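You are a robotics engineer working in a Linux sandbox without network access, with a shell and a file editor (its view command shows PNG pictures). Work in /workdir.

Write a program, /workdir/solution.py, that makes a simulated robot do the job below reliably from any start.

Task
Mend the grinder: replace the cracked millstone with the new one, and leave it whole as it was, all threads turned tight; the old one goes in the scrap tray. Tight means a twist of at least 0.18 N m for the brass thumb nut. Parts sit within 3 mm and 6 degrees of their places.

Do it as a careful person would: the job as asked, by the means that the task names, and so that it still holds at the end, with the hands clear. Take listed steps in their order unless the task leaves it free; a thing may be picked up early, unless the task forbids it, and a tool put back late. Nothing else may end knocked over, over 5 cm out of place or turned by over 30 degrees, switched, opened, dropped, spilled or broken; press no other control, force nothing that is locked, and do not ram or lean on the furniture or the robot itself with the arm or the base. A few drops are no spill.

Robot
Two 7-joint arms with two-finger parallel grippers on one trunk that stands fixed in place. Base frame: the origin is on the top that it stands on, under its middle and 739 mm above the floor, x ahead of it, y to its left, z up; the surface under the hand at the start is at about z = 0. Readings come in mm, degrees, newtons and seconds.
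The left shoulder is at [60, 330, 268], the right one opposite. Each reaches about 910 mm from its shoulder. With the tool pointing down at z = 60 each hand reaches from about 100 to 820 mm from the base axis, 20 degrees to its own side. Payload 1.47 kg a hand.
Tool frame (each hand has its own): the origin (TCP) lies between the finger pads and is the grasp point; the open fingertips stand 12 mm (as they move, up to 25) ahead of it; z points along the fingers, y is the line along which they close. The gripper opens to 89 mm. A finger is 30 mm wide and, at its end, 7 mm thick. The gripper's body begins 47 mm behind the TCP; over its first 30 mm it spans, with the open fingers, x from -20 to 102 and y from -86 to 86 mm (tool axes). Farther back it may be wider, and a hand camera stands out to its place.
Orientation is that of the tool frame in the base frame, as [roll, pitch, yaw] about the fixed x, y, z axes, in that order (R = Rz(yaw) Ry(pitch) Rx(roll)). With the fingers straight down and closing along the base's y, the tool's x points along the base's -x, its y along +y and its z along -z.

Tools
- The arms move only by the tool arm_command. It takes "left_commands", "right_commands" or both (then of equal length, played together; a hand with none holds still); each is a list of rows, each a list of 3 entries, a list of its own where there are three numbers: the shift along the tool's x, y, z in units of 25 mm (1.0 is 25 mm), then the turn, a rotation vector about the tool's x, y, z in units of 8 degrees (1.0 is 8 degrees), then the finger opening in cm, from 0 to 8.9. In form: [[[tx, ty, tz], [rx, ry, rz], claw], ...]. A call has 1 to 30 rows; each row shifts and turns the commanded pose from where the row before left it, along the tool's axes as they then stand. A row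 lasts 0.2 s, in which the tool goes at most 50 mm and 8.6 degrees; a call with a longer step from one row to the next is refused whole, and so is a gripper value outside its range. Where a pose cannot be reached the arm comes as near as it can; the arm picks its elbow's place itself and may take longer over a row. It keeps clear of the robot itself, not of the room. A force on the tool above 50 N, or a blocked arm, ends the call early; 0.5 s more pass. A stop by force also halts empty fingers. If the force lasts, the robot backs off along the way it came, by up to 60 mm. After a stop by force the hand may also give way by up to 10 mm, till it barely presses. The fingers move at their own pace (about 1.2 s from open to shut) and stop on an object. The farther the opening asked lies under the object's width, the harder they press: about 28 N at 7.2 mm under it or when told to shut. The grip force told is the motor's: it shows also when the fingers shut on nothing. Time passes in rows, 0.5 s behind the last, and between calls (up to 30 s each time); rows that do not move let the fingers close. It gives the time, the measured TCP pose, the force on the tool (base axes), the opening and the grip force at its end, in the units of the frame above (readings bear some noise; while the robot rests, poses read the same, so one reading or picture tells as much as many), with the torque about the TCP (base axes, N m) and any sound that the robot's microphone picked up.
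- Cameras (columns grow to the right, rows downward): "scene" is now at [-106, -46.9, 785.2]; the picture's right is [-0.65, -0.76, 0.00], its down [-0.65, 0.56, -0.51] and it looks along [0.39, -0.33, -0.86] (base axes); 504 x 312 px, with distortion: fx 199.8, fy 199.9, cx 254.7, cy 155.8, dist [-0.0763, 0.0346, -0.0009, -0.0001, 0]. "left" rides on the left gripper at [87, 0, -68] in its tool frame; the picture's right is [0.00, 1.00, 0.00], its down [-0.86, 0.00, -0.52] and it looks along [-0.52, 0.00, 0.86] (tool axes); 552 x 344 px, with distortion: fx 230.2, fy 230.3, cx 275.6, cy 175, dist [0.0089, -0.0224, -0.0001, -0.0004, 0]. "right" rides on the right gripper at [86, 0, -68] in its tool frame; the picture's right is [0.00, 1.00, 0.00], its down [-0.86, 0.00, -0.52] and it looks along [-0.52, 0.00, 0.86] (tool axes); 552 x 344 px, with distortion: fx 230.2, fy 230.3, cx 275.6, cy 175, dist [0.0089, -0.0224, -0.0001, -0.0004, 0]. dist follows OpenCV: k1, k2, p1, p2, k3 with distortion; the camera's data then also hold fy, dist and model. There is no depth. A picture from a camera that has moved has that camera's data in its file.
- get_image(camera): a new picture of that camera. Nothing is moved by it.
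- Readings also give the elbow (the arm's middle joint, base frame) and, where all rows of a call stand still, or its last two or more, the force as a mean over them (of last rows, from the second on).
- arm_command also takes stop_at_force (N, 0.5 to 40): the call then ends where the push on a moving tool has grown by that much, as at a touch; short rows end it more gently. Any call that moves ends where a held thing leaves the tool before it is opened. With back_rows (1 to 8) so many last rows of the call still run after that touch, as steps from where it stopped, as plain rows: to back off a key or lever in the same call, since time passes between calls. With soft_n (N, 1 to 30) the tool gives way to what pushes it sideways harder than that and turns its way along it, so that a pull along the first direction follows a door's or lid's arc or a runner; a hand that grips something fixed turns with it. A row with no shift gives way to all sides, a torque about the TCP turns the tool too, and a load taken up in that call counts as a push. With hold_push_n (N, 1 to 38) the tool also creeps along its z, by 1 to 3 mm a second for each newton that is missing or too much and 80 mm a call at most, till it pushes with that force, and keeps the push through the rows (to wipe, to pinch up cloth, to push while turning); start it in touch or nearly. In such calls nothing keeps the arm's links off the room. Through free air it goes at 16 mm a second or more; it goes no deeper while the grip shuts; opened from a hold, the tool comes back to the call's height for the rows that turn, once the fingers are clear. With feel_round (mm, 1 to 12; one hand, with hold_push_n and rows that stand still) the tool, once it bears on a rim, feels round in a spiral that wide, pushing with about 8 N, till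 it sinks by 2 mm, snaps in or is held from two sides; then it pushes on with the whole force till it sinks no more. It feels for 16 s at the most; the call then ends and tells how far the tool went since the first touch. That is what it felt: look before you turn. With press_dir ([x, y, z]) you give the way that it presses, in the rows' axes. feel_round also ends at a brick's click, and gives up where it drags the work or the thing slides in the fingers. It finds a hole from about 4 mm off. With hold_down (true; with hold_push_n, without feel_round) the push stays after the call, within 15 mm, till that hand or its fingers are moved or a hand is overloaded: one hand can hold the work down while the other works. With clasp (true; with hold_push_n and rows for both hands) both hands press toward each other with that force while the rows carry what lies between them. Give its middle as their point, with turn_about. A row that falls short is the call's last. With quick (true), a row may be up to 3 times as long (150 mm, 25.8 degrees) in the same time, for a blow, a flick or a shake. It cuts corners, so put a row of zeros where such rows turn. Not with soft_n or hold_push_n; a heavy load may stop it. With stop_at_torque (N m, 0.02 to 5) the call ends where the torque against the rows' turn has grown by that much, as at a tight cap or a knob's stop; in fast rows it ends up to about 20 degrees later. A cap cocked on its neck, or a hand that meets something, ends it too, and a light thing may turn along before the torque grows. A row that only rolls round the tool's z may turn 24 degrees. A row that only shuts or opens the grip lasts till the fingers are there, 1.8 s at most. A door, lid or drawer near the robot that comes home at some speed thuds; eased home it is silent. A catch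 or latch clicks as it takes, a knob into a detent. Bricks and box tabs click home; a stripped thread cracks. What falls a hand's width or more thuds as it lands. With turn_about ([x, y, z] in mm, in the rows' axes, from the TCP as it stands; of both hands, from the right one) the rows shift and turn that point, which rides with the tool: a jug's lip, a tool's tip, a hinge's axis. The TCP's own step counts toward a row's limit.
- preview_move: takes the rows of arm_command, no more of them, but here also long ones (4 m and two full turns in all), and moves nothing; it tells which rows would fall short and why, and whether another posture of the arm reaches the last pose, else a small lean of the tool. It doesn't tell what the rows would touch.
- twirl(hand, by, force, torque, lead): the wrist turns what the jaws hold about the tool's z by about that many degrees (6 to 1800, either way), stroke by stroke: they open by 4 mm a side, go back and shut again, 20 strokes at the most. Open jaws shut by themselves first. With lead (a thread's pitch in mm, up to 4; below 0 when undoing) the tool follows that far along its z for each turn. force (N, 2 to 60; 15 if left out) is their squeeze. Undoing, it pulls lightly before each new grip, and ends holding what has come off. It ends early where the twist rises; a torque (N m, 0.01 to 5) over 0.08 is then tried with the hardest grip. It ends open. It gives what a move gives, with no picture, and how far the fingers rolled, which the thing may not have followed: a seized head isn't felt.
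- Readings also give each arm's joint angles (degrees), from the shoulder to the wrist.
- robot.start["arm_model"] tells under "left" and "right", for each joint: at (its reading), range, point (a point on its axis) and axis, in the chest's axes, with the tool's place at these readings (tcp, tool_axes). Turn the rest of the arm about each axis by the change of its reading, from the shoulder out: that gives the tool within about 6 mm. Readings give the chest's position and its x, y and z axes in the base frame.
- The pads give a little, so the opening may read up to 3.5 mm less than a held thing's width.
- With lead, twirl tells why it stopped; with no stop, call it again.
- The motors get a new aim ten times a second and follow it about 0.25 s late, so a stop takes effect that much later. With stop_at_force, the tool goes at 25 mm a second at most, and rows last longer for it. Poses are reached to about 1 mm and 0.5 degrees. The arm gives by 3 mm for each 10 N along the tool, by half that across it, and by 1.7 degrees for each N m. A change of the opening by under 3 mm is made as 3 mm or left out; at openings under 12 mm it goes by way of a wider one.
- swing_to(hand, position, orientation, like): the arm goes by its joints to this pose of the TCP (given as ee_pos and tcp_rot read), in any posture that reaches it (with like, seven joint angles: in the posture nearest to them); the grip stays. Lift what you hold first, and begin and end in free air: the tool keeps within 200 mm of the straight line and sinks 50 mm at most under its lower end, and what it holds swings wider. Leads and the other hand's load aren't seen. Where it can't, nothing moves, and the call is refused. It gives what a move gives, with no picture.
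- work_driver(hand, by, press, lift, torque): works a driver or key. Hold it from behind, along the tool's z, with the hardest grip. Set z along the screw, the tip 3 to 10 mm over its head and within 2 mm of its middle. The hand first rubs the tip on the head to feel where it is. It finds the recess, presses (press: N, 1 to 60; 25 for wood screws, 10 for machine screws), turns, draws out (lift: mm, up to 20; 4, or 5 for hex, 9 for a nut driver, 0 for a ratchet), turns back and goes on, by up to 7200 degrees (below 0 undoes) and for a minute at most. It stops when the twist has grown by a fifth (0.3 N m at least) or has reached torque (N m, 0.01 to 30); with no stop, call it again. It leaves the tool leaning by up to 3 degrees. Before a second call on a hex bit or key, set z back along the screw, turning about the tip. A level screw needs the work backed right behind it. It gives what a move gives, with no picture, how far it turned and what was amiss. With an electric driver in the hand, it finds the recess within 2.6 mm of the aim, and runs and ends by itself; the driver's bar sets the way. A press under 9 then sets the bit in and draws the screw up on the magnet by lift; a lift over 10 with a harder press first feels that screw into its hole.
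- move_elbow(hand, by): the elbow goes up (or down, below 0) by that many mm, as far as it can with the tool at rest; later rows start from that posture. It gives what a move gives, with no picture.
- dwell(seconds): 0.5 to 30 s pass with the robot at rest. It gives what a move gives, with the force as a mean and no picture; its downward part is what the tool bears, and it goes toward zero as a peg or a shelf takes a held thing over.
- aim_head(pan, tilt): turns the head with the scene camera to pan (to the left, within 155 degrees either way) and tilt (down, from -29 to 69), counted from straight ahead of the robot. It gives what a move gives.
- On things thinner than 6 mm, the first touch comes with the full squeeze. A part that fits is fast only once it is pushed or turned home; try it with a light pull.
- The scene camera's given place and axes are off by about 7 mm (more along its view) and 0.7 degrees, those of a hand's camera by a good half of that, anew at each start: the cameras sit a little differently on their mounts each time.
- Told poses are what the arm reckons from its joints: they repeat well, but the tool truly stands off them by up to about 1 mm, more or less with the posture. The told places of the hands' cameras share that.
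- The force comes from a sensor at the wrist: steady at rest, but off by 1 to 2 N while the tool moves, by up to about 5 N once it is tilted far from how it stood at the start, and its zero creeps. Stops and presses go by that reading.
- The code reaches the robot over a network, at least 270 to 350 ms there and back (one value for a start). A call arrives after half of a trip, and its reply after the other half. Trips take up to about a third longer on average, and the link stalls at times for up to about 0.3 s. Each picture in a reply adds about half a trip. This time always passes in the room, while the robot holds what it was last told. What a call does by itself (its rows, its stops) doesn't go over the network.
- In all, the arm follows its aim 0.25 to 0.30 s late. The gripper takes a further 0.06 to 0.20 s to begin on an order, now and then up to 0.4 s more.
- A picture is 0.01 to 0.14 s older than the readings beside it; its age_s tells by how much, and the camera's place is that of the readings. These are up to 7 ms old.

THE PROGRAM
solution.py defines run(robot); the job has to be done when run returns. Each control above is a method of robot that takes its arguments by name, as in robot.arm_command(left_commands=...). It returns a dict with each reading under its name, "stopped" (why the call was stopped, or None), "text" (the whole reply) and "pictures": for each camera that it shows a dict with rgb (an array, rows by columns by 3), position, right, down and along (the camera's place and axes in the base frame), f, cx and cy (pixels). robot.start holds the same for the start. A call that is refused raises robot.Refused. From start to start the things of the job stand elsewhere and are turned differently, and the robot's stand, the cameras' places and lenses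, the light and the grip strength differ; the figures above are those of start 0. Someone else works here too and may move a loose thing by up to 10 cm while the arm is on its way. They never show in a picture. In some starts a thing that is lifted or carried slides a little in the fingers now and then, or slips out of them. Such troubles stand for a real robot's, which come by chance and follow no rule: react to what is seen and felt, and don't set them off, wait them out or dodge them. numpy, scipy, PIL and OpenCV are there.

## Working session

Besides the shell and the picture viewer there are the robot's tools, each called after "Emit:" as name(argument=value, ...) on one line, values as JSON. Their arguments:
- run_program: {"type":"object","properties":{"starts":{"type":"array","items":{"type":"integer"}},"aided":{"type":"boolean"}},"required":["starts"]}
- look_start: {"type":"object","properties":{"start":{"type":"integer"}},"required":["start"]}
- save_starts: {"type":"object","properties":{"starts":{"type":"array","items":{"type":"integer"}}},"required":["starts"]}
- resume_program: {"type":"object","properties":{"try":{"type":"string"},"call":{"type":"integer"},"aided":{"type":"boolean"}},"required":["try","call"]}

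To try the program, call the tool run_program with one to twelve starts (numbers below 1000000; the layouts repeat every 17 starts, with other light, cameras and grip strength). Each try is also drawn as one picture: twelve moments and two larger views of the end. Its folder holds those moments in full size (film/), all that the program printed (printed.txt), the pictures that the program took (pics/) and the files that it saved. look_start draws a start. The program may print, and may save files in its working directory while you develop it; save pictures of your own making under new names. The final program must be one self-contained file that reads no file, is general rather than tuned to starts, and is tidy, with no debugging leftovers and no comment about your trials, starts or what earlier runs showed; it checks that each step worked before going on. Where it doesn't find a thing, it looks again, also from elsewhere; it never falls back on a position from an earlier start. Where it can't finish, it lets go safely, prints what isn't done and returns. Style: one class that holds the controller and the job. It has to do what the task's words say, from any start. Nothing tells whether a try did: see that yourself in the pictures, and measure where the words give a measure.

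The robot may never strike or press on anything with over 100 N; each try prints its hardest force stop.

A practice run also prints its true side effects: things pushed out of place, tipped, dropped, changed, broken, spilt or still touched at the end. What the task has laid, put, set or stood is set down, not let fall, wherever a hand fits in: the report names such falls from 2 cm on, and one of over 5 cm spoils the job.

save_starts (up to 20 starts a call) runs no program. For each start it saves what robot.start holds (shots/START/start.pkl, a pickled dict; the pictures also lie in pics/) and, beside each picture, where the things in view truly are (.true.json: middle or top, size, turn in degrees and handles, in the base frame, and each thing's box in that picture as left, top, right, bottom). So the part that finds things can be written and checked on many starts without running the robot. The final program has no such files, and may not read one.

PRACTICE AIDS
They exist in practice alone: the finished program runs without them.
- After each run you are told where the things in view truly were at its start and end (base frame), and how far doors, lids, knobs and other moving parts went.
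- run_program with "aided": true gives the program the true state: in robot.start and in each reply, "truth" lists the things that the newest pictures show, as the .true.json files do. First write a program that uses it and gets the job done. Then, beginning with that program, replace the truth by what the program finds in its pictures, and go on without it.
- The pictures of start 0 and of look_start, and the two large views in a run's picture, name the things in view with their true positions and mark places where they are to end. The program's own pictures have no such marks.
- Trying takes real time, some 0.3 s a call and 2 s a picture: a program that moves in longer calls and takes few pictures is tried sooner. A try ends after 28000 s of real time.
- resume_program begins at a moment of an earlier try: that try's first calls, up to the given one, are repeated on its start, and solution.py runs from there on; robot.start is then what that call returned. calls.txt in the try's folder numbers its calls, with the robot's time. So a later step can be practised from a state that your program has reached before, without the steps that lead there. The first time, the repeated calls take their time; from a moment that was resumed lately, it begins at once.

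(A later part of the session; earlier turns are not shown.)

View /workdir/view/b.png

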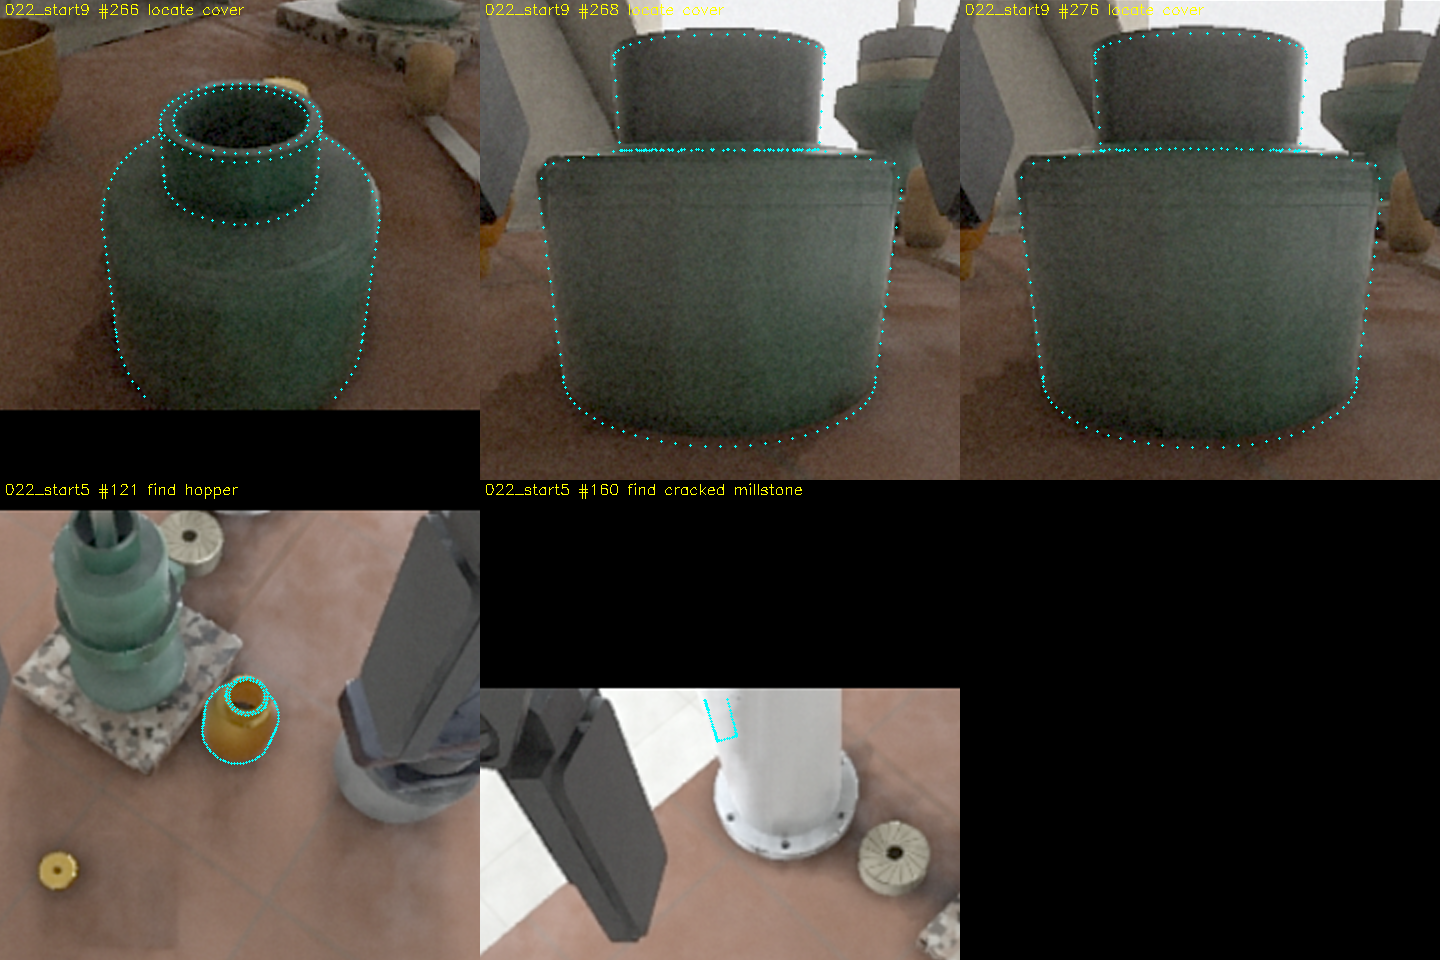

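```bash
cd /workdir && wc -l src/*.py && cat src/a_head.py
```

```text
  623 src/a_head.py
  917 src/b_job.py
 1540 total
"""Mend the grinder: strip it, swap the cracked millstone for the new one, and build it up again.

Lengths are in mm and angles in degrees. A pose is (origin, axes) in the base frame. A stance is a pose of the tool
as (x, y, z, yaw of the camera's side, lean toward that side). A step is a shift and a rotation vector in one row.
"""
from collections import Counter
from contextlib import suppress
from itertools import product
from types import SimpleNamespace

import cv2
import numpy as np
from scipy import ndimage
from scipy.spatial.distance import cdist
from scipy.spatial.transform import Rotation

# ---------------------------------------------------------------------- the job's things

OLD, NEW, RUNNER = "cracked millstone", "new millstone", "runner stone"
STRIPPING = ("nut", "crank", "hopper", "cover", RUNNER, OLD)
BUILDING = (NEW, RUNNER, "cover", "hopper", "crank", "nut")

# Shapes stand on their origin. A turned piece is (x of its axis, rows of (z, inner radius, outer radius)), rounded
# between its first and last row; a block is (x from, x to, half its width, z from, z to). A filler is a turned piece
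# and a packing is a block that only hides things.
STONE = dict(turned=[(0, [(0.5, 6.5, 28.7), (18, 6.5, 28.7)])])
SHAPES = {
    "base": dict(turned=[(0, [(73, 36.3, 42.3), (91, 36.3, 42.3)]), (0, [(85, 0, 5.5), (199, 0, 5.5)]),
                         (0, [(209.5, 0, 2.7), (218, 0, 2.7)])],
                 blocks=[(-70, 70, 70, 0, 16), (-4, 4, 4, 199, 209.5)],
                 filler=[(0, [(16, 0, 50), (24, 0, 50), (50, 0, 24), (73, 0, 24), (73.1, 0, 37), (85, 0, 37)])]),
    OLD: STONE, NEW: STONE, RUNNER: STONE,
    "cover": dict(turned=[(0, [(0, 32, 35.3), (39, 32, 35.3), (43.5, 30, 33.5), (46, 0, 19.6)]),
                          (0, [(46, 16, 19.6), (62, 16.5, 19.6)])]),
    "hopper": dict(turned=[(0, [(0, 13, 15.1), (7.5, 13, 15.1), (12, 14, 19.4), (28.4, 26, 29), (56, 26.6, 29)])]),
    "crank": dict(turned=[(0, [(0, 0, 11.3), (11.7, 0, 11.3)]),
                          (74, [(4, 0, 10.4), (32, 0, 11.3), (38, 0, 10.2), (41, 0, 3)])],
                  blocks=[(9, 80, 6.1, 0, 4), (-4.3, 4.3, 4.3, 11.6, 11.7)]),
    "nut": dict(turned=[(0, [(0, 0, 9.5), (5, 0, 9.5)]), (0, [(5, 3.1, 13.6), (16, 3.1, 13.6)])]),
    "tray": dict(blocks=[(-65, 65, 55, 0, 22)]),
}
GRINDER_BULK = dict(turned=[(0, [(0, 0, 52), (28, 0, 52)]), (0, [(0, 0, 43), (91, 0, 43)]),
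                            (0, [(91, 0, 14), (218, 0, 14)])])
SEATS = {"base": 0, OLD: 85, NEW: 85, RUNNER: 103, "cover": 85, "hopper": 135, "crank": 199, "nut": 211}
# Heights of a part's foot at which it can catch on its way down the spindle.
LEDGES = {OLD: (209.5, 199), NEW: (209.5, 199), RUNNER: (209.5, 199), "cover": (91,), "hopper": (147,),
          "crank": (209.5,), "nut": ()}
SPINDLE_TOP = 218
PITCH, THREAD = 1.0, 6.5
CRANK_SAG = 6
TRAY_FLOOR, PLINTH = 4, 16
# The turn after which a thing that isn't round looks the same again.
PERIODS = {"base": 90, "crank": 360, "tray": 180}
# The tilts at which a part can come to rest after a fall; at PROPPED it leans on the plinth or the tray.
PROPPED = 18
TILTS = {OLD: (0, PROPPED, 90), NEW: (0, PROPPED, 90), RUNNER: (0, PROPPED, 90), "cover": (0, PROPPED, 90, 180),
         "hopper": (0, 64, 90, 180), "crank": (0, 90, -90), "nut": (0, 90, 180)}

# ---------------------------------------------------------------------- how they are handled

LEAN = 38
LEANS = (0, 19, -19, 28, LEAN, -LEAN, LEAN - 90)
# On the grinder: width between the pads, height of the fingers' lowest corner over the part's foot, and lean.
GRIPS = {OLD: (58, 9.5, LEAN), NEW: (58, 9.5, LEAN), RUNNER: (58, 4, LEAN), "cover": (71, 26, LEAN),
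         "hopper": (58, 33, LEAN), "crank": (21, 2, 0), "nut": (27, 2, 0)}
# Elsewhere: the middle of a round piece that can be gripped from any side.
HANDLES = {OLD: (0, 0, 9), NEW: (0, 0, 9), RUNNER: (0, 0, 9), "cover": (0, 0, 24), "hopper": (0, 0, 43),
           "crank": (74, 0, 26), "nut": (0, 0, 10.5)}
OVER_SPINDLE = 233
HOVER = 70
SNUG_TORQUE, TIGHT_TORQUE = 0.08, 0.26

# ---------------------------------------------------------------------- the robot

HANDS = ("left", "right")
# An arm's foot, with the distance that the robot keeps from it.
ARM_FOOT = dict(turned=[(0, [(0, 0, 78), (70, 0, 78)]), (0, [(70, 0, 68), (270, 0, 68)])])
HAND_CAMERA = (np.array([86.5, 0, -68]), Rotation.from_euler("zy", [90, -31], degrees=True).as_matrix())
GRID_ORIGIN, GRID_SIZE, GRID_STEP = np.array([-500.0, -1100.0, 5.0]), (160, 220, 29), 10.0
UP, LEVEL = np.array([0.0, 0.0, 1.0]), np.eye(3)


# ---------------------------------------------------------------------- geometry

def turn(rotvec):
    return Rotation.from_rotvec(rotvec, degrees=True).as_matrix()


def wrap(angle):
    return (angle + 180) % 360 - 180


def heading(vector):
    return np.degrees(np.arctan2(vector[1], vector[0]))


def bearing(angle):
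    return np.stack([np.cos(np.radians(angle)), np.sin(np.radians(angle)), 0.0 * angle], -1)


def apart(a, b):
    """The distance between points as seen from above."""
    return np.linalg.norm(a[..., :2] - b[..., :2], axis=-1)


def lifted(height):
    return np.multiply.outer(height, np.eye(5)[2])


def upright(position, yaw=0.0):
    """The pose of a thing that stands level."""
    return np.array(position, float), turn(yaw * UP)


def tilt_of(pose):
    return np.degrees(np.arccos(np.clip(pose[1][2, 2], -1, 1)))


def compose(pose, inner):
    return pose[0] + pose[1] @ inner[0], pose[1] @ inner[1]


def invert(pose):
    return -pose[0] @ pose[1], pose[1].T


def placed(pose, points):
    return points @ pose[1].T + pose[0]


def shifted(pose, frame, step):
    """The pose after a step along and about the frame's axes."""
    return pose[0] + frame @ step[:3], turn(frame @ step[3:]) @ pose[1]


def step_between(before, after):
    """The step from one pose to another, in the axes of the first."""
    shift, axes = compose(invert(before), after)
    return np.r_[shift, Rotation.from_matrix(axes).as_rotvec(degrees=True)]


def lattice(*ranges):
    """All steps on a grid; each range is (reach to either side, spacing), or None where the step stays zero."""
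    ticks = [np.zeros(1) if r is None else r[1] * np.arange(-int(r[0] / r[1]), int(r[0] / r[1]) + 1) for r in ranges]
    ticks += [np.zeros(1)] * (6 - len(ticks))
    return np.stack(np.meshgrid(*ticks, indexing="ij"), -1).reshape(-1, 6)


def ring(radius, z, count=8):
    return radius * bearing(np.arange(count) * 360 / count) + z * UP


def border(half_x, half_y, z):
    ticks = (-1, -0.5, 0, 0.5, 1)
    return np.array([(x * half_x, y * half_y, z) for x in ticks for y in ticks if 1 in (abs(x), abs(y))])


def stacked(names, drawn=None, lift=0):
    """The shape of the named parts, each in its seat. Those that aren't drawn only hide what lies behind them."""
    shape = dict(turned=[], blocks=[], filler=[], packing=[])
    for name in names:
        rise, hidden = SEATS[name] + lift, drawn is not None and name not in drawn
        for kind in ("turned", "filler"):
            shape["filler" if hidden else kind] += [(x, [(z + rise, inner, outer) for z, inner, outer in rows])
                                                    for x, rows in SHAPES[name].get(kind, [])]
        shape["packing" if hidden else "blocks"] += [(x0, x1, half, z0 + rise, z1 + rise)
                                                     for x0, x1, half, z0, z1 in SHAPES[name].get("blocks", [])]
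    return shape


def hull(shape):
    """Points all round the shape."""
    return np.vstack([ring(outer, z, 12) + [x, 0, 0] for x, rows in shape.get("turned", []) for z, _, outer in rows]
                     + [border((x1 - x0) / 2, half, z1) + [(x0 + x1) / 2, 0, 0]
                        for x0, x1, half, _, z1 in shape.get("blocks", [])])


def middle_of(name):
    """The middle of a part's body, in its own axes; for the crank that of its hub."""
    return UP * (6 if name == "crank" else hull(SHAPES[name])[:, 2].max() / 2)


def resting(name, ground, yaw, tilt):
    """The pose of a part that rests at this tilt with its middle over the ground. The crank tilts about its bar."""
    axes = turn(yaw * UP) @ turn(tilt * LEVEL[int(name != "crank")])
    return ground - axes @ middle_of(name) * [1, 1, 0] - min((hull(SHAPES[name]) @ axes[2]).min(), 0) * UP, axes


def within(shape, points, skin=0.25):
    """Which points lie in the shape's material, by more than skin."""
    x, y, z = np.moveaxis(points, -1, 0)
    inside = np.zeros(x.shape, bool)
    for axis, rows in shape.get("turned", []) + shape.get("filler", []):
        zs, inner, outer = np.transpose(rows)
        radius = np.hypot(x - axis, y)
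        inside |= ((z > zs[0] + skin) & (z < zs[-1] - skin)
                   & (radius < np.interp(z, zs, outer) - skin) & (radius > np.interp(z, zs, inner) - 1e-6))
    for x0, x1, half, z0, z1 in shape.get("blocks", []) + shape.get("packing", []):
        inside |= (x > x0 + skin) & (x < x1 - skin) & (np.abs(y) < half - skin) & (z > z0 + skin) & (z < z1 - skin)
    return inside


def gap_to(shape, pose, points):
    """The distance of the points from the posed shape, taken as solid."""
    x, y, z = np.moveaxis((points - pose[0]) @ pose[1], -1, 0)
    gaps = []
    for axis, rows in shape.get("turned", []):
        radius = np.hypot(x - axis, y)
        for (z0, _, r0), (z1, _, r1) in zip(rows, rows[1:]):
            gaps.append(np.hypot(np.maximum(radius - max(r0, r1), 0), z - np.clip(z, z0, z1)))
    for x0, x1, half, z0, z1 in shape.get("blocks", []):
        gaps.append(np.hypot(np.hypot(x - np.clip(x, x0, x1), y - np.clip(y, -half, half)), z - np.clip(z, z0, z1)))
    return np.min(gaps, 0)


# ---------------------------------------------------------------------- hand and arm

def fingertip(opening):
    """How far the fingertips stand ahead of the TCP."""
    return np.interp(opening, [0, 28, 58, 71, 89], [25, 24.8, 21.2, 18.2, 12])


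def finger_depth(opening, lean):
    """How far the fingers' lowest corner lies under the TCP."""
    return fingertip(opening) * np.cos(np.radians(lean)) + 15 * np.abs(np.sin(np.radians(lean)))


def finger_shape(opening):
    """The fingers' edges as the hand's camera sees them, in the tool's axes."""
    pad, tip = opening / 2 + 0.3, fingertip(opening) - 0.7
    lines = np.array([[(-15, pad, tip - 33), (-15, pad, tip - 2)], [(-13, pad, tip), (11, pad, tip)],
                      [(15, pad + 1.7, tip - 0.6), (15, pad + 5.8, tip - 0.6)],
                      [(15, pad + 7.3, tip - 2), (15, pad + 7.3, tip - 12)]])
    return dict(lines=[*lines, *(lines * [1, -1, 1])])


def hand_balls(opening):
    """Balls (x, y, z, radius) in the tool's axes that cover the hand and its camera."""
    pad, tip = opening / 2, fingertip(opening)
    side = [(x, pad + 4, tip - depth, 6) for x in (-10, 0, 10) for depth in (5, 17, 29)]
    side += [(0, pad + 8, tip - 45, 16), (0, pad + 20, -48, 20), (0, 45, -72, 26), (0, 25, -105, 38),
             (84, 26, -74, 20), (55, 15, -100, 25)]
    middle = [(84, 0, -74, 20), (-10, 0, -135, 48), (0, 0, -190, 46)]
    return np.array(side + [(x, -y, z, radius) for x, y, z, radius in side] + middle, float)


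def wide(name):
    """The opening with which the fingers go round a part."""
    return min(GRIPS[name][0] + 20, 89)


def attitudes(stances):
    """The tool's axes at each stance."""
    out, lean = bearing(stances[..., 3]), np.radians(stances[..., 4:])
    return np.stack([np.cos(lean) * out - np.sin(lean) * UP, np.cross(out, UP),
                     -np.sin(lean) * out - np.cos(lean) * UP], -1)


def stances_at(points, yaws, leans):
    return np.stack(np.broadcast_arrays(*np.moveaxis(points, -1, 0), yaws, leans), -1).astype(float)


def resting_lean(axis):
    """The lean at which a part with this axis in the tool's frame stands level, or else lies a quarter turn over."""
    lean = np.degrees(np.arctan2(-axis[0], -axis[2]))
    while not min(LEANS) - 14 < lean < max(LEANS) + 16:
        lean -= 90 * np.sign(lean)
    return np.clip(lean, min(LEANS) - 4, max(LEANS) + 6)


def mounting_stances(name, origin, yaws):
    """The stances that grip a part standing level at the origin as it is gripped on the grinder."""
    width, corner, lean = GRIPS[name]
    return stances_at(origin + (corner + finger_depth(width, lean)) * UP, yaws, lean)


def handle_stances(name, pose):
    """The stances that grip a part by its round piece, however it lies; also with the pads' very ends."""
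    yaws = heading(pose[1][:, 2]) + np.array([0, 180]) if 8 < tilt_of(pose) < 172 else np.arange(0, 360, 6)
    yaws, leans, short = np.transpose(list(product(yaws, LEANS, (0, 11))))
    width, middle = GRIPS[name][0], placed(pose, np.array(HANDLES[name]))
    floor = placed(pose, hull(SHAPES[name]))[:, 2].min()
    sin, cos = np.sin(np.radians(leans)), np.cos(np.radians(leans))
    back = np.copysign(short + np.maximum(fingertip(width) * np.abs(sin) - 15 * cos, 0), leans)
    height = np.maximum(middle[2] + (fingertip(width) - 14) * cos, floor + 2.5 + finger_depth(width, leans))
    return np.c_[(middle + back[:, None] * bearing(yaws))[:, :2], height, yaws, leans]


def rights(stance, pose):
    """Whether a part gripped in this stance can be set down more upright than it lies."""
    axis = pose[1][:, 2] @ attitudes(stance)
    return attitudes(np.r_[stance[:4], resting_lean(axis)])[2] @ axis > pose[1][2, 2] + 0.02


def carried(stance, before, after):
    """The stance that goes with a thing after it has shifted on the table and turned about the vertical."""
    origin, axes = compose(after, invert(before))
    return np.r_[(origin + axes @ stance[:3])[:2], stance[2], stance[3] + heading(axes[:, 0]), stance[4]]


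def read_arm(readings, hand):
    """The arm's model in the base frame."""
    model = readings["arm_model"][hand]
    chest, axes = np.array(readings["chest position"]), np.array(readings["chest axes"])
    points, directions = np.array(model["point"]) @ axes + chest, np.array(model["axis"]) @ axes
    return SimpleNamespace(
        at=np.array(model["at"]), limits=np.transpose(model["range"]) + [[4], [-4]], points=points,
        foot=points[0] * [1, 1, 0], tcp=np.array(model["tcp"]) @ axes + chest,
        axes=directions / np.linalg.norm(directions, axis=1, keepdims=True),
        tool=Rotation.from_matrix((np.array(model["tool_axes"]) @ axes).T).as_matrix())


def to_polar(arm, stances):
    """Stances as (distance, azimuth, z, yaw from the azimuth, lean) about the arm's foot."""
    x, y, z, yaw, lean = np.moveaxis(stances - np.r_[arm.foot, 0, 0], -1, 0)
    return np.stack([np.hypot(x, y), heading((x, y)), z, wrap(yaw - heading((x, y))), lean], -1)


def from_polar(arm, polar):
    distance, azimuth, z, yaw, lean = np.moveaxis(polar, -1, 0)
    x, y, _ = np.moveaxis(arm.foot + distance[..., None] * bearing(azimuth), -1, 0)
    return np.stack([x, y, z, yaw + azimuth, lean], -1)
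< truncated lines 327-361 >
... coming from the arm reaching straight out at it."""
    seed = np.tile([0.0, -20, 0, 120, 0, 80, 0], (len(paths), 1))
    tcp = arm_frames(arm, seed[:1])[0][0]
    goal = to_polar(arm, paths[:, 0])
    start = goal * [0, 1, 0, 0, 0] + [apart(tcp, arm.foot), 0, tcp[2], 0, 0]
    seed[:, 0] = wrap(goal[:, 1] - heading(tcp - arm.foot)) * np.sign(arm.axes[0, 2])
    lead_in = start[:, None] + (goal - start)[:, None] * np.linspace(0, 1, 10)[:, None]
    joints, reached = postures(arm, seed, np.concatenate([from_polar(arm, lead_in), paths], 1))
    return joints[:, 10:], reached[:, 10:]


def ease(arm, joints):
    """How far the postures keep from the joints' ends and from being stretched or twisted, on the scale of a gap."""
    travel = np.minimum(joints - arm.limits[0], arm.limits[1] - joints).min(-1)
    strain = np.maximum([np.abs(joints[..., 2]) - 55, 60 - joints[..., 3], 25 - np.abs(joints[..., 5])], 0).sum(0)
    return np.minimum(4 * travel + 5, 40 - 1.5 * strain)


def arm_balls(arm, joints):
    """Balls (centres, radii) that cover the arm from its shoulder to its wrist."""
    _, _, points, directions = arm_frames(arm, joints.reshape(-1, 7))
    shoulder, elbow, wrist, last = points[:, 1], points[:, 3], points[:, 5], points[:, 6]
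    bend = wrist + directions[:, 4] * ((elbow - wrist) * directions[:, 4]).sum(-1, keepdims=True)
    balls = [(shoulder + side * directions[:, 1], 68) for side in (-40, 40)]
    balls += [(shoulder + (elbow - shoulder) * t, 68) for t in (0.25, 0.5, 0.75, 1)]
    balls += [(bend + (wrist - bend) * t, 55) for t in (0, 0.25, 0.5, 0.75, 1)] + [(last, 50)]
    centres = np.stack([centre for centre, _ in balls], 1)
    return centres.reshape(joints.shape[:-1] + centres.shape[1:]), np.array([radius for _, radius in balls])


def routes(start, end):
    """Ways between two polar stances, each as five corners: up, on to a turning point, on again, and down."""
    low, found = min(start[2], end[2]), []
    floors = [start[2], end[2], (start[2] + end[2]) / 2, *(z for z in range(150, 480, 45) if z > low)]
    for floor, bulge, timing, early, late in product(floors, (0, -90, 90, -180, 180), (0.5, 0, 1), (0, 1), (0, 1)):
        middle = start + (end - start) * [0.5, 0.5, 0, timing, timing] + [bulge, 0, floor - start[2], 0, 0]
        found.append([start, start + lifted(early * max(floor - start[2], 0)), middle,
                      end + lifted(late * max(floor - end[2], 0)), end])
    return np.unique(found, axis=0)


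def legs(ways, step, angle):
    """How many rows each leg of each way takes, if a row may go so far and turn so much."""
    distance, azimuth, z, yaw, lean = np.moveaxis(np.diff(ways, axis=-2), -1, 0)
    sweep = np.radians(azimuth) * np.maximum(ways[..., 1:, 0], ways[..., :-1, 0])
    length, swivel = np.linalg.norm([distance, sweep, z], axis=0), np.hypot(azimuth + yaw, lean)
    return np.maximum(length / step, swivel / angle) + 0.1 * length / step


def along(ways, counts):
    """The stances along each way, so many on each leg."""
    return np.concatenate([ways[..., :1, :]] + [
        np.linspace(ways[..., k, :], ways[..., k + 1, :], int(np.ceil(count)) + 1, axis=-2)[..., 1:, :]
        for k, count in enumerate(counts)], -2)


# ---------------------------------------------------------------------- pictures: outlines and edges

def outline(shape, eye, spacing):
    """Points and tangents along the shape's rims and limbs, as far as the shape leaves them in sight of the eye."""
    points, tangents, lines = [], [], list(shape.get("lines", []))
    for axis, rows in shape.get("turned", []):
        centre = np.array([axis, 0.0, 0.0])
        off = eye - centre
        faces = [(z1 - z0, r0 - r1) for (z0, _, r0), (z1, _, r1) in zip(rows, rows[1:])]
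        mouth = rows[0] if eye[2] < rows[0][0] else rows[-1]
        for k, (z, radius) in enumerate([(z, outer) for z, _, outer in rows] + [mouth[:2]] * (mouth[1] > 0)):
            spokes = ring(1, 0, max(12, int(2 * np.pi * radius / spacing)))
            if 0 < k < len(faces):
                below, above = ((spokes @ off - radius) * out + (eye[2] - z) * up > 0 for out, up in faces[k - 1:k + 1])
                spokes = spokes[below != above]
            points.append(centre + radius * spokes + z * UP)
            tangents.append(np.cross(UP, spokes))
        for (z0, _, r0), (z1, _, r1) in zip(rows, rows[1:]):
            cosine = (r0 + (r1 - r0) * (eye[2] - z0) / (z1 - z0)) / max(np.hypot(*off[:2]), 1e-6)
            for side in (-1, 1) if abs(cosine) < 1 else ():
                spoke = bearing(heading(off) + side * np.degrees(np.arccos(cosine)))
                lines.append((centre + r0 * spoke + z0 * UP, centre + r1 * spoke + z1 * UP))
    for x0, x1, half, z0, z1 in shape.get("blocks", []):
        corners = [(x0, -half), (x1, -half), (x1, half), (x0, half)]
        lines += [((*a, z), (*b, z)) for a, b in zip(corners, corners[1:] + corners[:1]) for z in (z0, z1)]
    for a, b in np.array(lines, float).reshape(-1, 2, 3):
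        count = max(1, int(np.linalg.norm(b - a) / spacing))
        points.append(a + (b - a) * (np.arange(count)[:, None] + 0.5) / count)
        tangents.append(np.tile((b - a) / np.linalg.norm(b - a), (count, 1)))
    points, tangents = np.vstack(points), np.vstack(tangents)
    rays = (eye - points) / np.linalg.norm(eye - points, axis=1, keepdims=True)
    reach = np.r_[np.arange(1.5, 60, 1.5), np.arange(60, 240, 3.0)]
    clear = ~within(shape, points[:, None] + reach[:, None] * rays[:, None]).any(1)
    return points[clear], tangents[clear]


def camera_pose(picture):
    return np.array(picture["position"], float), np.transpose([picture["right"], picture["down"], picture["along"]])


def project(view, points):
    """The pixels of points in the base frame."""
    local = (points - view.eye[0]) @ view.eye[1]
    depth = np.maximum(local[..., 2], 1e-3)
    x, y = np.clip(local[..., 0] / depth, -2, 2), np.clip(local[..., 1] / depth, -2, 2)
    k1, k2, p1, p2, k3 = view.dist
    r2 = x * x + y * y
    radial = 1 + r2 * (k1 + r2 * (k2 + r2 * k3))
    return np.stack([view.f * (x * radial + 2 * p1 * x * y + p2 * (r2 + 2 * x * x)) + view.cx,
                     view.fy * (y * radial + p1 * (r2 + 2 * y * y) + 2 * p2 * x * y) + view.cy], -1)


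def sample(image, pixels, outside=0.0):
    """The image's values at the pixels, between its grid points too."""
    flat = pixels.reshape(-1, 2).astype(np.float32)
    grid = np.resize(flat, (len(flat) // 1024 + 1, 1024, 2))
    values = cv2.remap(image, grid, None, cv2.INTER_LINEAR, borderValue=(outside,) * 4)
    return values.reshape(-1, *image.shape[2:])[:len(flat)].reshape(pixels.shape[:-1] + image.shape[2:])


def visible(view, points):
    """Which points lie in the picture, and not behind the fingers or what they hold."""
    pixels, rays = project(view, points), points - view.eye[0]
    keep = (pixels > 5).all(1) & (pixels < np.array(view.rgb.shape[1::-1]) - 6).all(1)
    length = np.linalg.norm(rays, axis=1, keepdims=True)
    along = view.eye[0] + np.minimum(np.linspace(50, 170, 41), length)[..., None] * (rays / length)[:, None]
    if view.load:
        keep &= gap_to(*view.load, along).min(1) > 2
    if view.opening:
        x, y, z = np.moveaxis(placed(invert(view.tool), along), -1, 0)
        depth, side = fingertip(view.opening) - z, np.abs(y) - view.opening / 2
        keep &= ~((np.abs(x) < 17) & (depth > -2) & (side > -0.5) & (side < 10 + 0.25 * depth)).any(1)
    return keep


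def without(view, *screens):
    """The view with its load or its fingers' opening struck out, so that they hide nothing."""
    return SimpleNamespace(**{**vars(view), **dict.fromkeys(screens)})


def in_sight(view, shape, pose, spacing):
    """The outline of the posed shape, in its own axes, as far as the view shows it."""
    points, tangents = outline(shape, (view.eye[0] - pose[0]) @ pose[1], spacing)
    keep = visible(view, placed(pose, points))
    return points[keep], tangents[keep]


def across(view, points, tangents):
    """The pixels of edge points, the directions across the edge there, and the edge's length in the picture."""
    pixels = project(view, points)
    along = project(view, points + 0.5 * tangents) - pixels
    length = np.linalg.norm(along, axis=-1, keepdims=True) + 1e-9
    return pixels, along[..., ::-1] * [-1, 1] / length, length[..., 0]


def edge_field(rgb):
    """The structure tensor of the picture's colours, relative to the local brightness."""
    image = cv2.GaussianBlur(rgb, (0, 0), 0.9)
    scale = 1 / (cv2.GaussianBlur(image.mean(-1), (0, 0), 3) + 25)[..., None]
    gx, gy = (cv2.Sobel(image, cv2.CV_32F, dx, 1 - dx) * scale / 8 for dx in (1, 0))
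    return np.stack([(gx * gx).sum(-1), (gx * gy).sum(-1), (gy * gy).sum(-1)], -1)


def search(view, shape, pose, frame, steps, costs=(0,) * 6):
    """The step from the pose that lays most of the shape's outline on the picture's edges, and that share."""
    points, tangents = in_sight(view, shape, pose, 5.0)
    if len(points) < 6:
        return np.zeros(6), 0.0
    scores = []
    for part in np.array_split(steps, len(steps) // 1500 + 1):
        turns = np.swapaxes(turn(part[:, 3:] @ frame.T) @ pose[1], 1, 2)
        pixels, normals, _ = across(view, points @ turns + (pose[0] + part[:, :3] @ frame.T)[:, None], tangents @ turns)
        xx, xy, yy = np.moveaxis(sample(view.edges, pixels), -1, 0)
        square = xx * normals[..., 0] ** 2 + 2 * xy * normals[..., 0] * normals[..., 1] + yy * normals[..., 1] ** 2
        strength = np.sqrt(np.abs(square)) - np.sqrt(np.abs(xx + yy - square))
        scores.append(np.tanh(np.maximum(strength, 0) / 0.06).mean(1))
    scores = np.concatenate(scores) - np.abs(steps) @ costs
    return steps[scores.argmax()], scores.max()


def match(view, shape, pose, reach, twist=0):
    """The pose within reach and twist of the given one at which the shape's outline suits best, and its score."""
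    spacing = 1.0 if reach < 12 else 2.0
    steps = lattice((reach, spacing), (reach, spacing), None, None, None, (twist, 3))
    step, score = search(view, shape, pose, LEVEL, steps)
    return shifted(pose, LEVEL, step), score


def nearest_edges(view, pixels, normals, width):
    """For each edge point, the distance in pixels to the picture's nearest clear edge, and how clear that is."""
    offsets = np.arange(-4.5, 4.6, 0.5)
    strip = (pixels[:, None, None] + offsets[:, None, None] * normals[:, None, None]
             + np.arange(-2, 3)[:, None] * (normals[:, ::-1] * [1, -1])[:, None, None])
    profile = ndimage.gaussian_filter1d(sample(view.rgb, strip).mean(2), 1.0, axis=1)
    slope = np.linalg.norm(np.gradient(profile, 0.5, axis=1), axis=-1) / (profile.mean((1, 2))[:, None] + 25)
    before, here, after = slope[:, :-2], slope[:, 1:-1], slope[:, 2:]
    peaks = (here >= before) & (here > after)
    merit = peaks * np.sqrt(here) * np.exp(-0.5 * (offsets[1:-1] / width) ** 2)
    index = np.arange(len(pixels)), merit.argmax(1)
    a, b, c = before[index], here[index], after[index]
    distance = offsets[1:-1][index[1]] + 0.25 * (a - c) / np.minimum(a - 2 * b + c, -1e-9)
    return np.where(peaks[index], distance, 0), peaks[index] * b * b / (b * b + 0.06 ** 2)


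def fit(view, shape, pose, frame, slack, start=(0,) * 6):
    """Lay the shape's outline on the picture's edges; gives the pose and the share of the outline that lies on them.

    slack tells how far the pose may give along and about the frame's axes, and start is a first step from it.
    """
    free, state, support = np.flatnonzero(slack), np.array(start, float), 0.0
    stiffness = np.array(slack, float)[free] ** -2
    for width in (2.5, 2.0, 1.5, 1.2, 1.0, 1.0):
        guess = shifted(pose, frame, state)
        points, tangents = in_sight(view, shape, guess, 2.0)
        if len(points) < 6:
            return guess, 0.0
        pixels, normals, length = across(view, placed(guess, points), tangents @ guess[1].T)
        gaps, clarity = nearest_edges(view, pixels, normals, width)
        clarity *= np.minimum(length, 1)
        nudged = [project(view, placed(shifted(pose, frame, state + 0.01 * np.eye(6)[k]), points)) for k in free]
        slopes = ((nudged - pixels) * normals).sum(-1).T / 0.01
        step = np.zeros(len(free))
        for _ in range(8):
            weights = clarity / (1 + ((gaps - slopes @ step) / (0.45 * width)) ** 2) ** 2
            step = np.linalg.solve(slopes.T * weights @ slopes + np.diag(stiffness),
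                                   slopes.T @ (weights * gaps) - state[free] * stiffness)
        state[free] += step
        support = np.mean((np.abs(gaps - slopes @ step) < 0.8) * (clarity > 0.12))
    return shifted(pose, frame, state), support


# ---------------------------------------------------------------------- pictures: tints

# What a thing looks like from afar: groups of points in its own axes, each with the tint that shows there.
STONE_LOOK = [("pale", ring(17, 18)), ("table", ring(41, 9, 12))]
LOOKS = {
    "base": [("green", np.vstack([ring(38, 88), ring(42, 25)])), ("other", border(58, 58, 16))],
    OLD: [("light", ring(17, 18))], NEW: STONE_LOOK, RUNNER: STONE_LOOK,
    "cover": [("green", ring(26, 44)), ("table", ring(56, 25, 12))],
    "hopper": [("brass", ring(20, 50)), ("table", ring(48, 30, 12))],
    "crank": [("pale", np.array([(-6, 0, 12), (7, 0, 12), (22, 0, 4), (34, 0, 4), (46, 0, 4)])),
              ("table", np.array([(x, y, 2) for x in (0, 20, 40) for y in (-20, 20)] + [(-22, 0, 6)]))],
    "nut": [("brass", ring(8, 16)), ("table", ring(27, 8, 12))],
    "tray": [("pale", np.vstack([border(50, 40, 8), ring(18, 4)])), ("table", border(80, 70, 10))],
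}


def colour(rgb):
    """Redness, yellowness and brightness of each pixel, on a log scale."""
    logs = np.log(cv2.GaussianBlur(rgb, (0, 0), 0.8) + 6)
    return np.stack([logs[..., 0] - logs[..., 1], logs[..., 1] - logs[..., 2], logs.mean(-1)], -1)


def tint_maps(rgb, table):
    """For each tint, how much each pixel has it. table is the table's colour as this camera sees it."""
    red, yellow, bright = np.moveaxis(colour(rgb) - table, -1, 0)

    def above(values, limit):
        return np.clip(0.5 + (values - limit) / 0.08, 0, 1).astype(np.float32)

    is_table = above(red, -0.18) * above(-yellow, -0.3)
    green, brass = above(-red, 0.5), above(yellow, 0.35) * above(red, -0.3)
    pale = (1 - is_table) * (1 - green) * (1 - brass) * above(bright, -0.7)
    return dict(bright=np.ascontiguousarray(bright, np.float32), table=is_table, other=1 - is_table, green=green,
                brass=brass, pale=pale, light=np.maximum(pale, above(bright, 0.2) * (1 - brass)))


def likeness(view, name, origins, yaw):
    """How well the tints around each origin suit the named thing, from 0 to 1."""
    return np.prod([sample(view.tints[tint], project(view, origins[:, None] + points @ turn(yaw * UP).T)).mean(-1)
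                    for tint, points in LOOKS[name]], 0)
```

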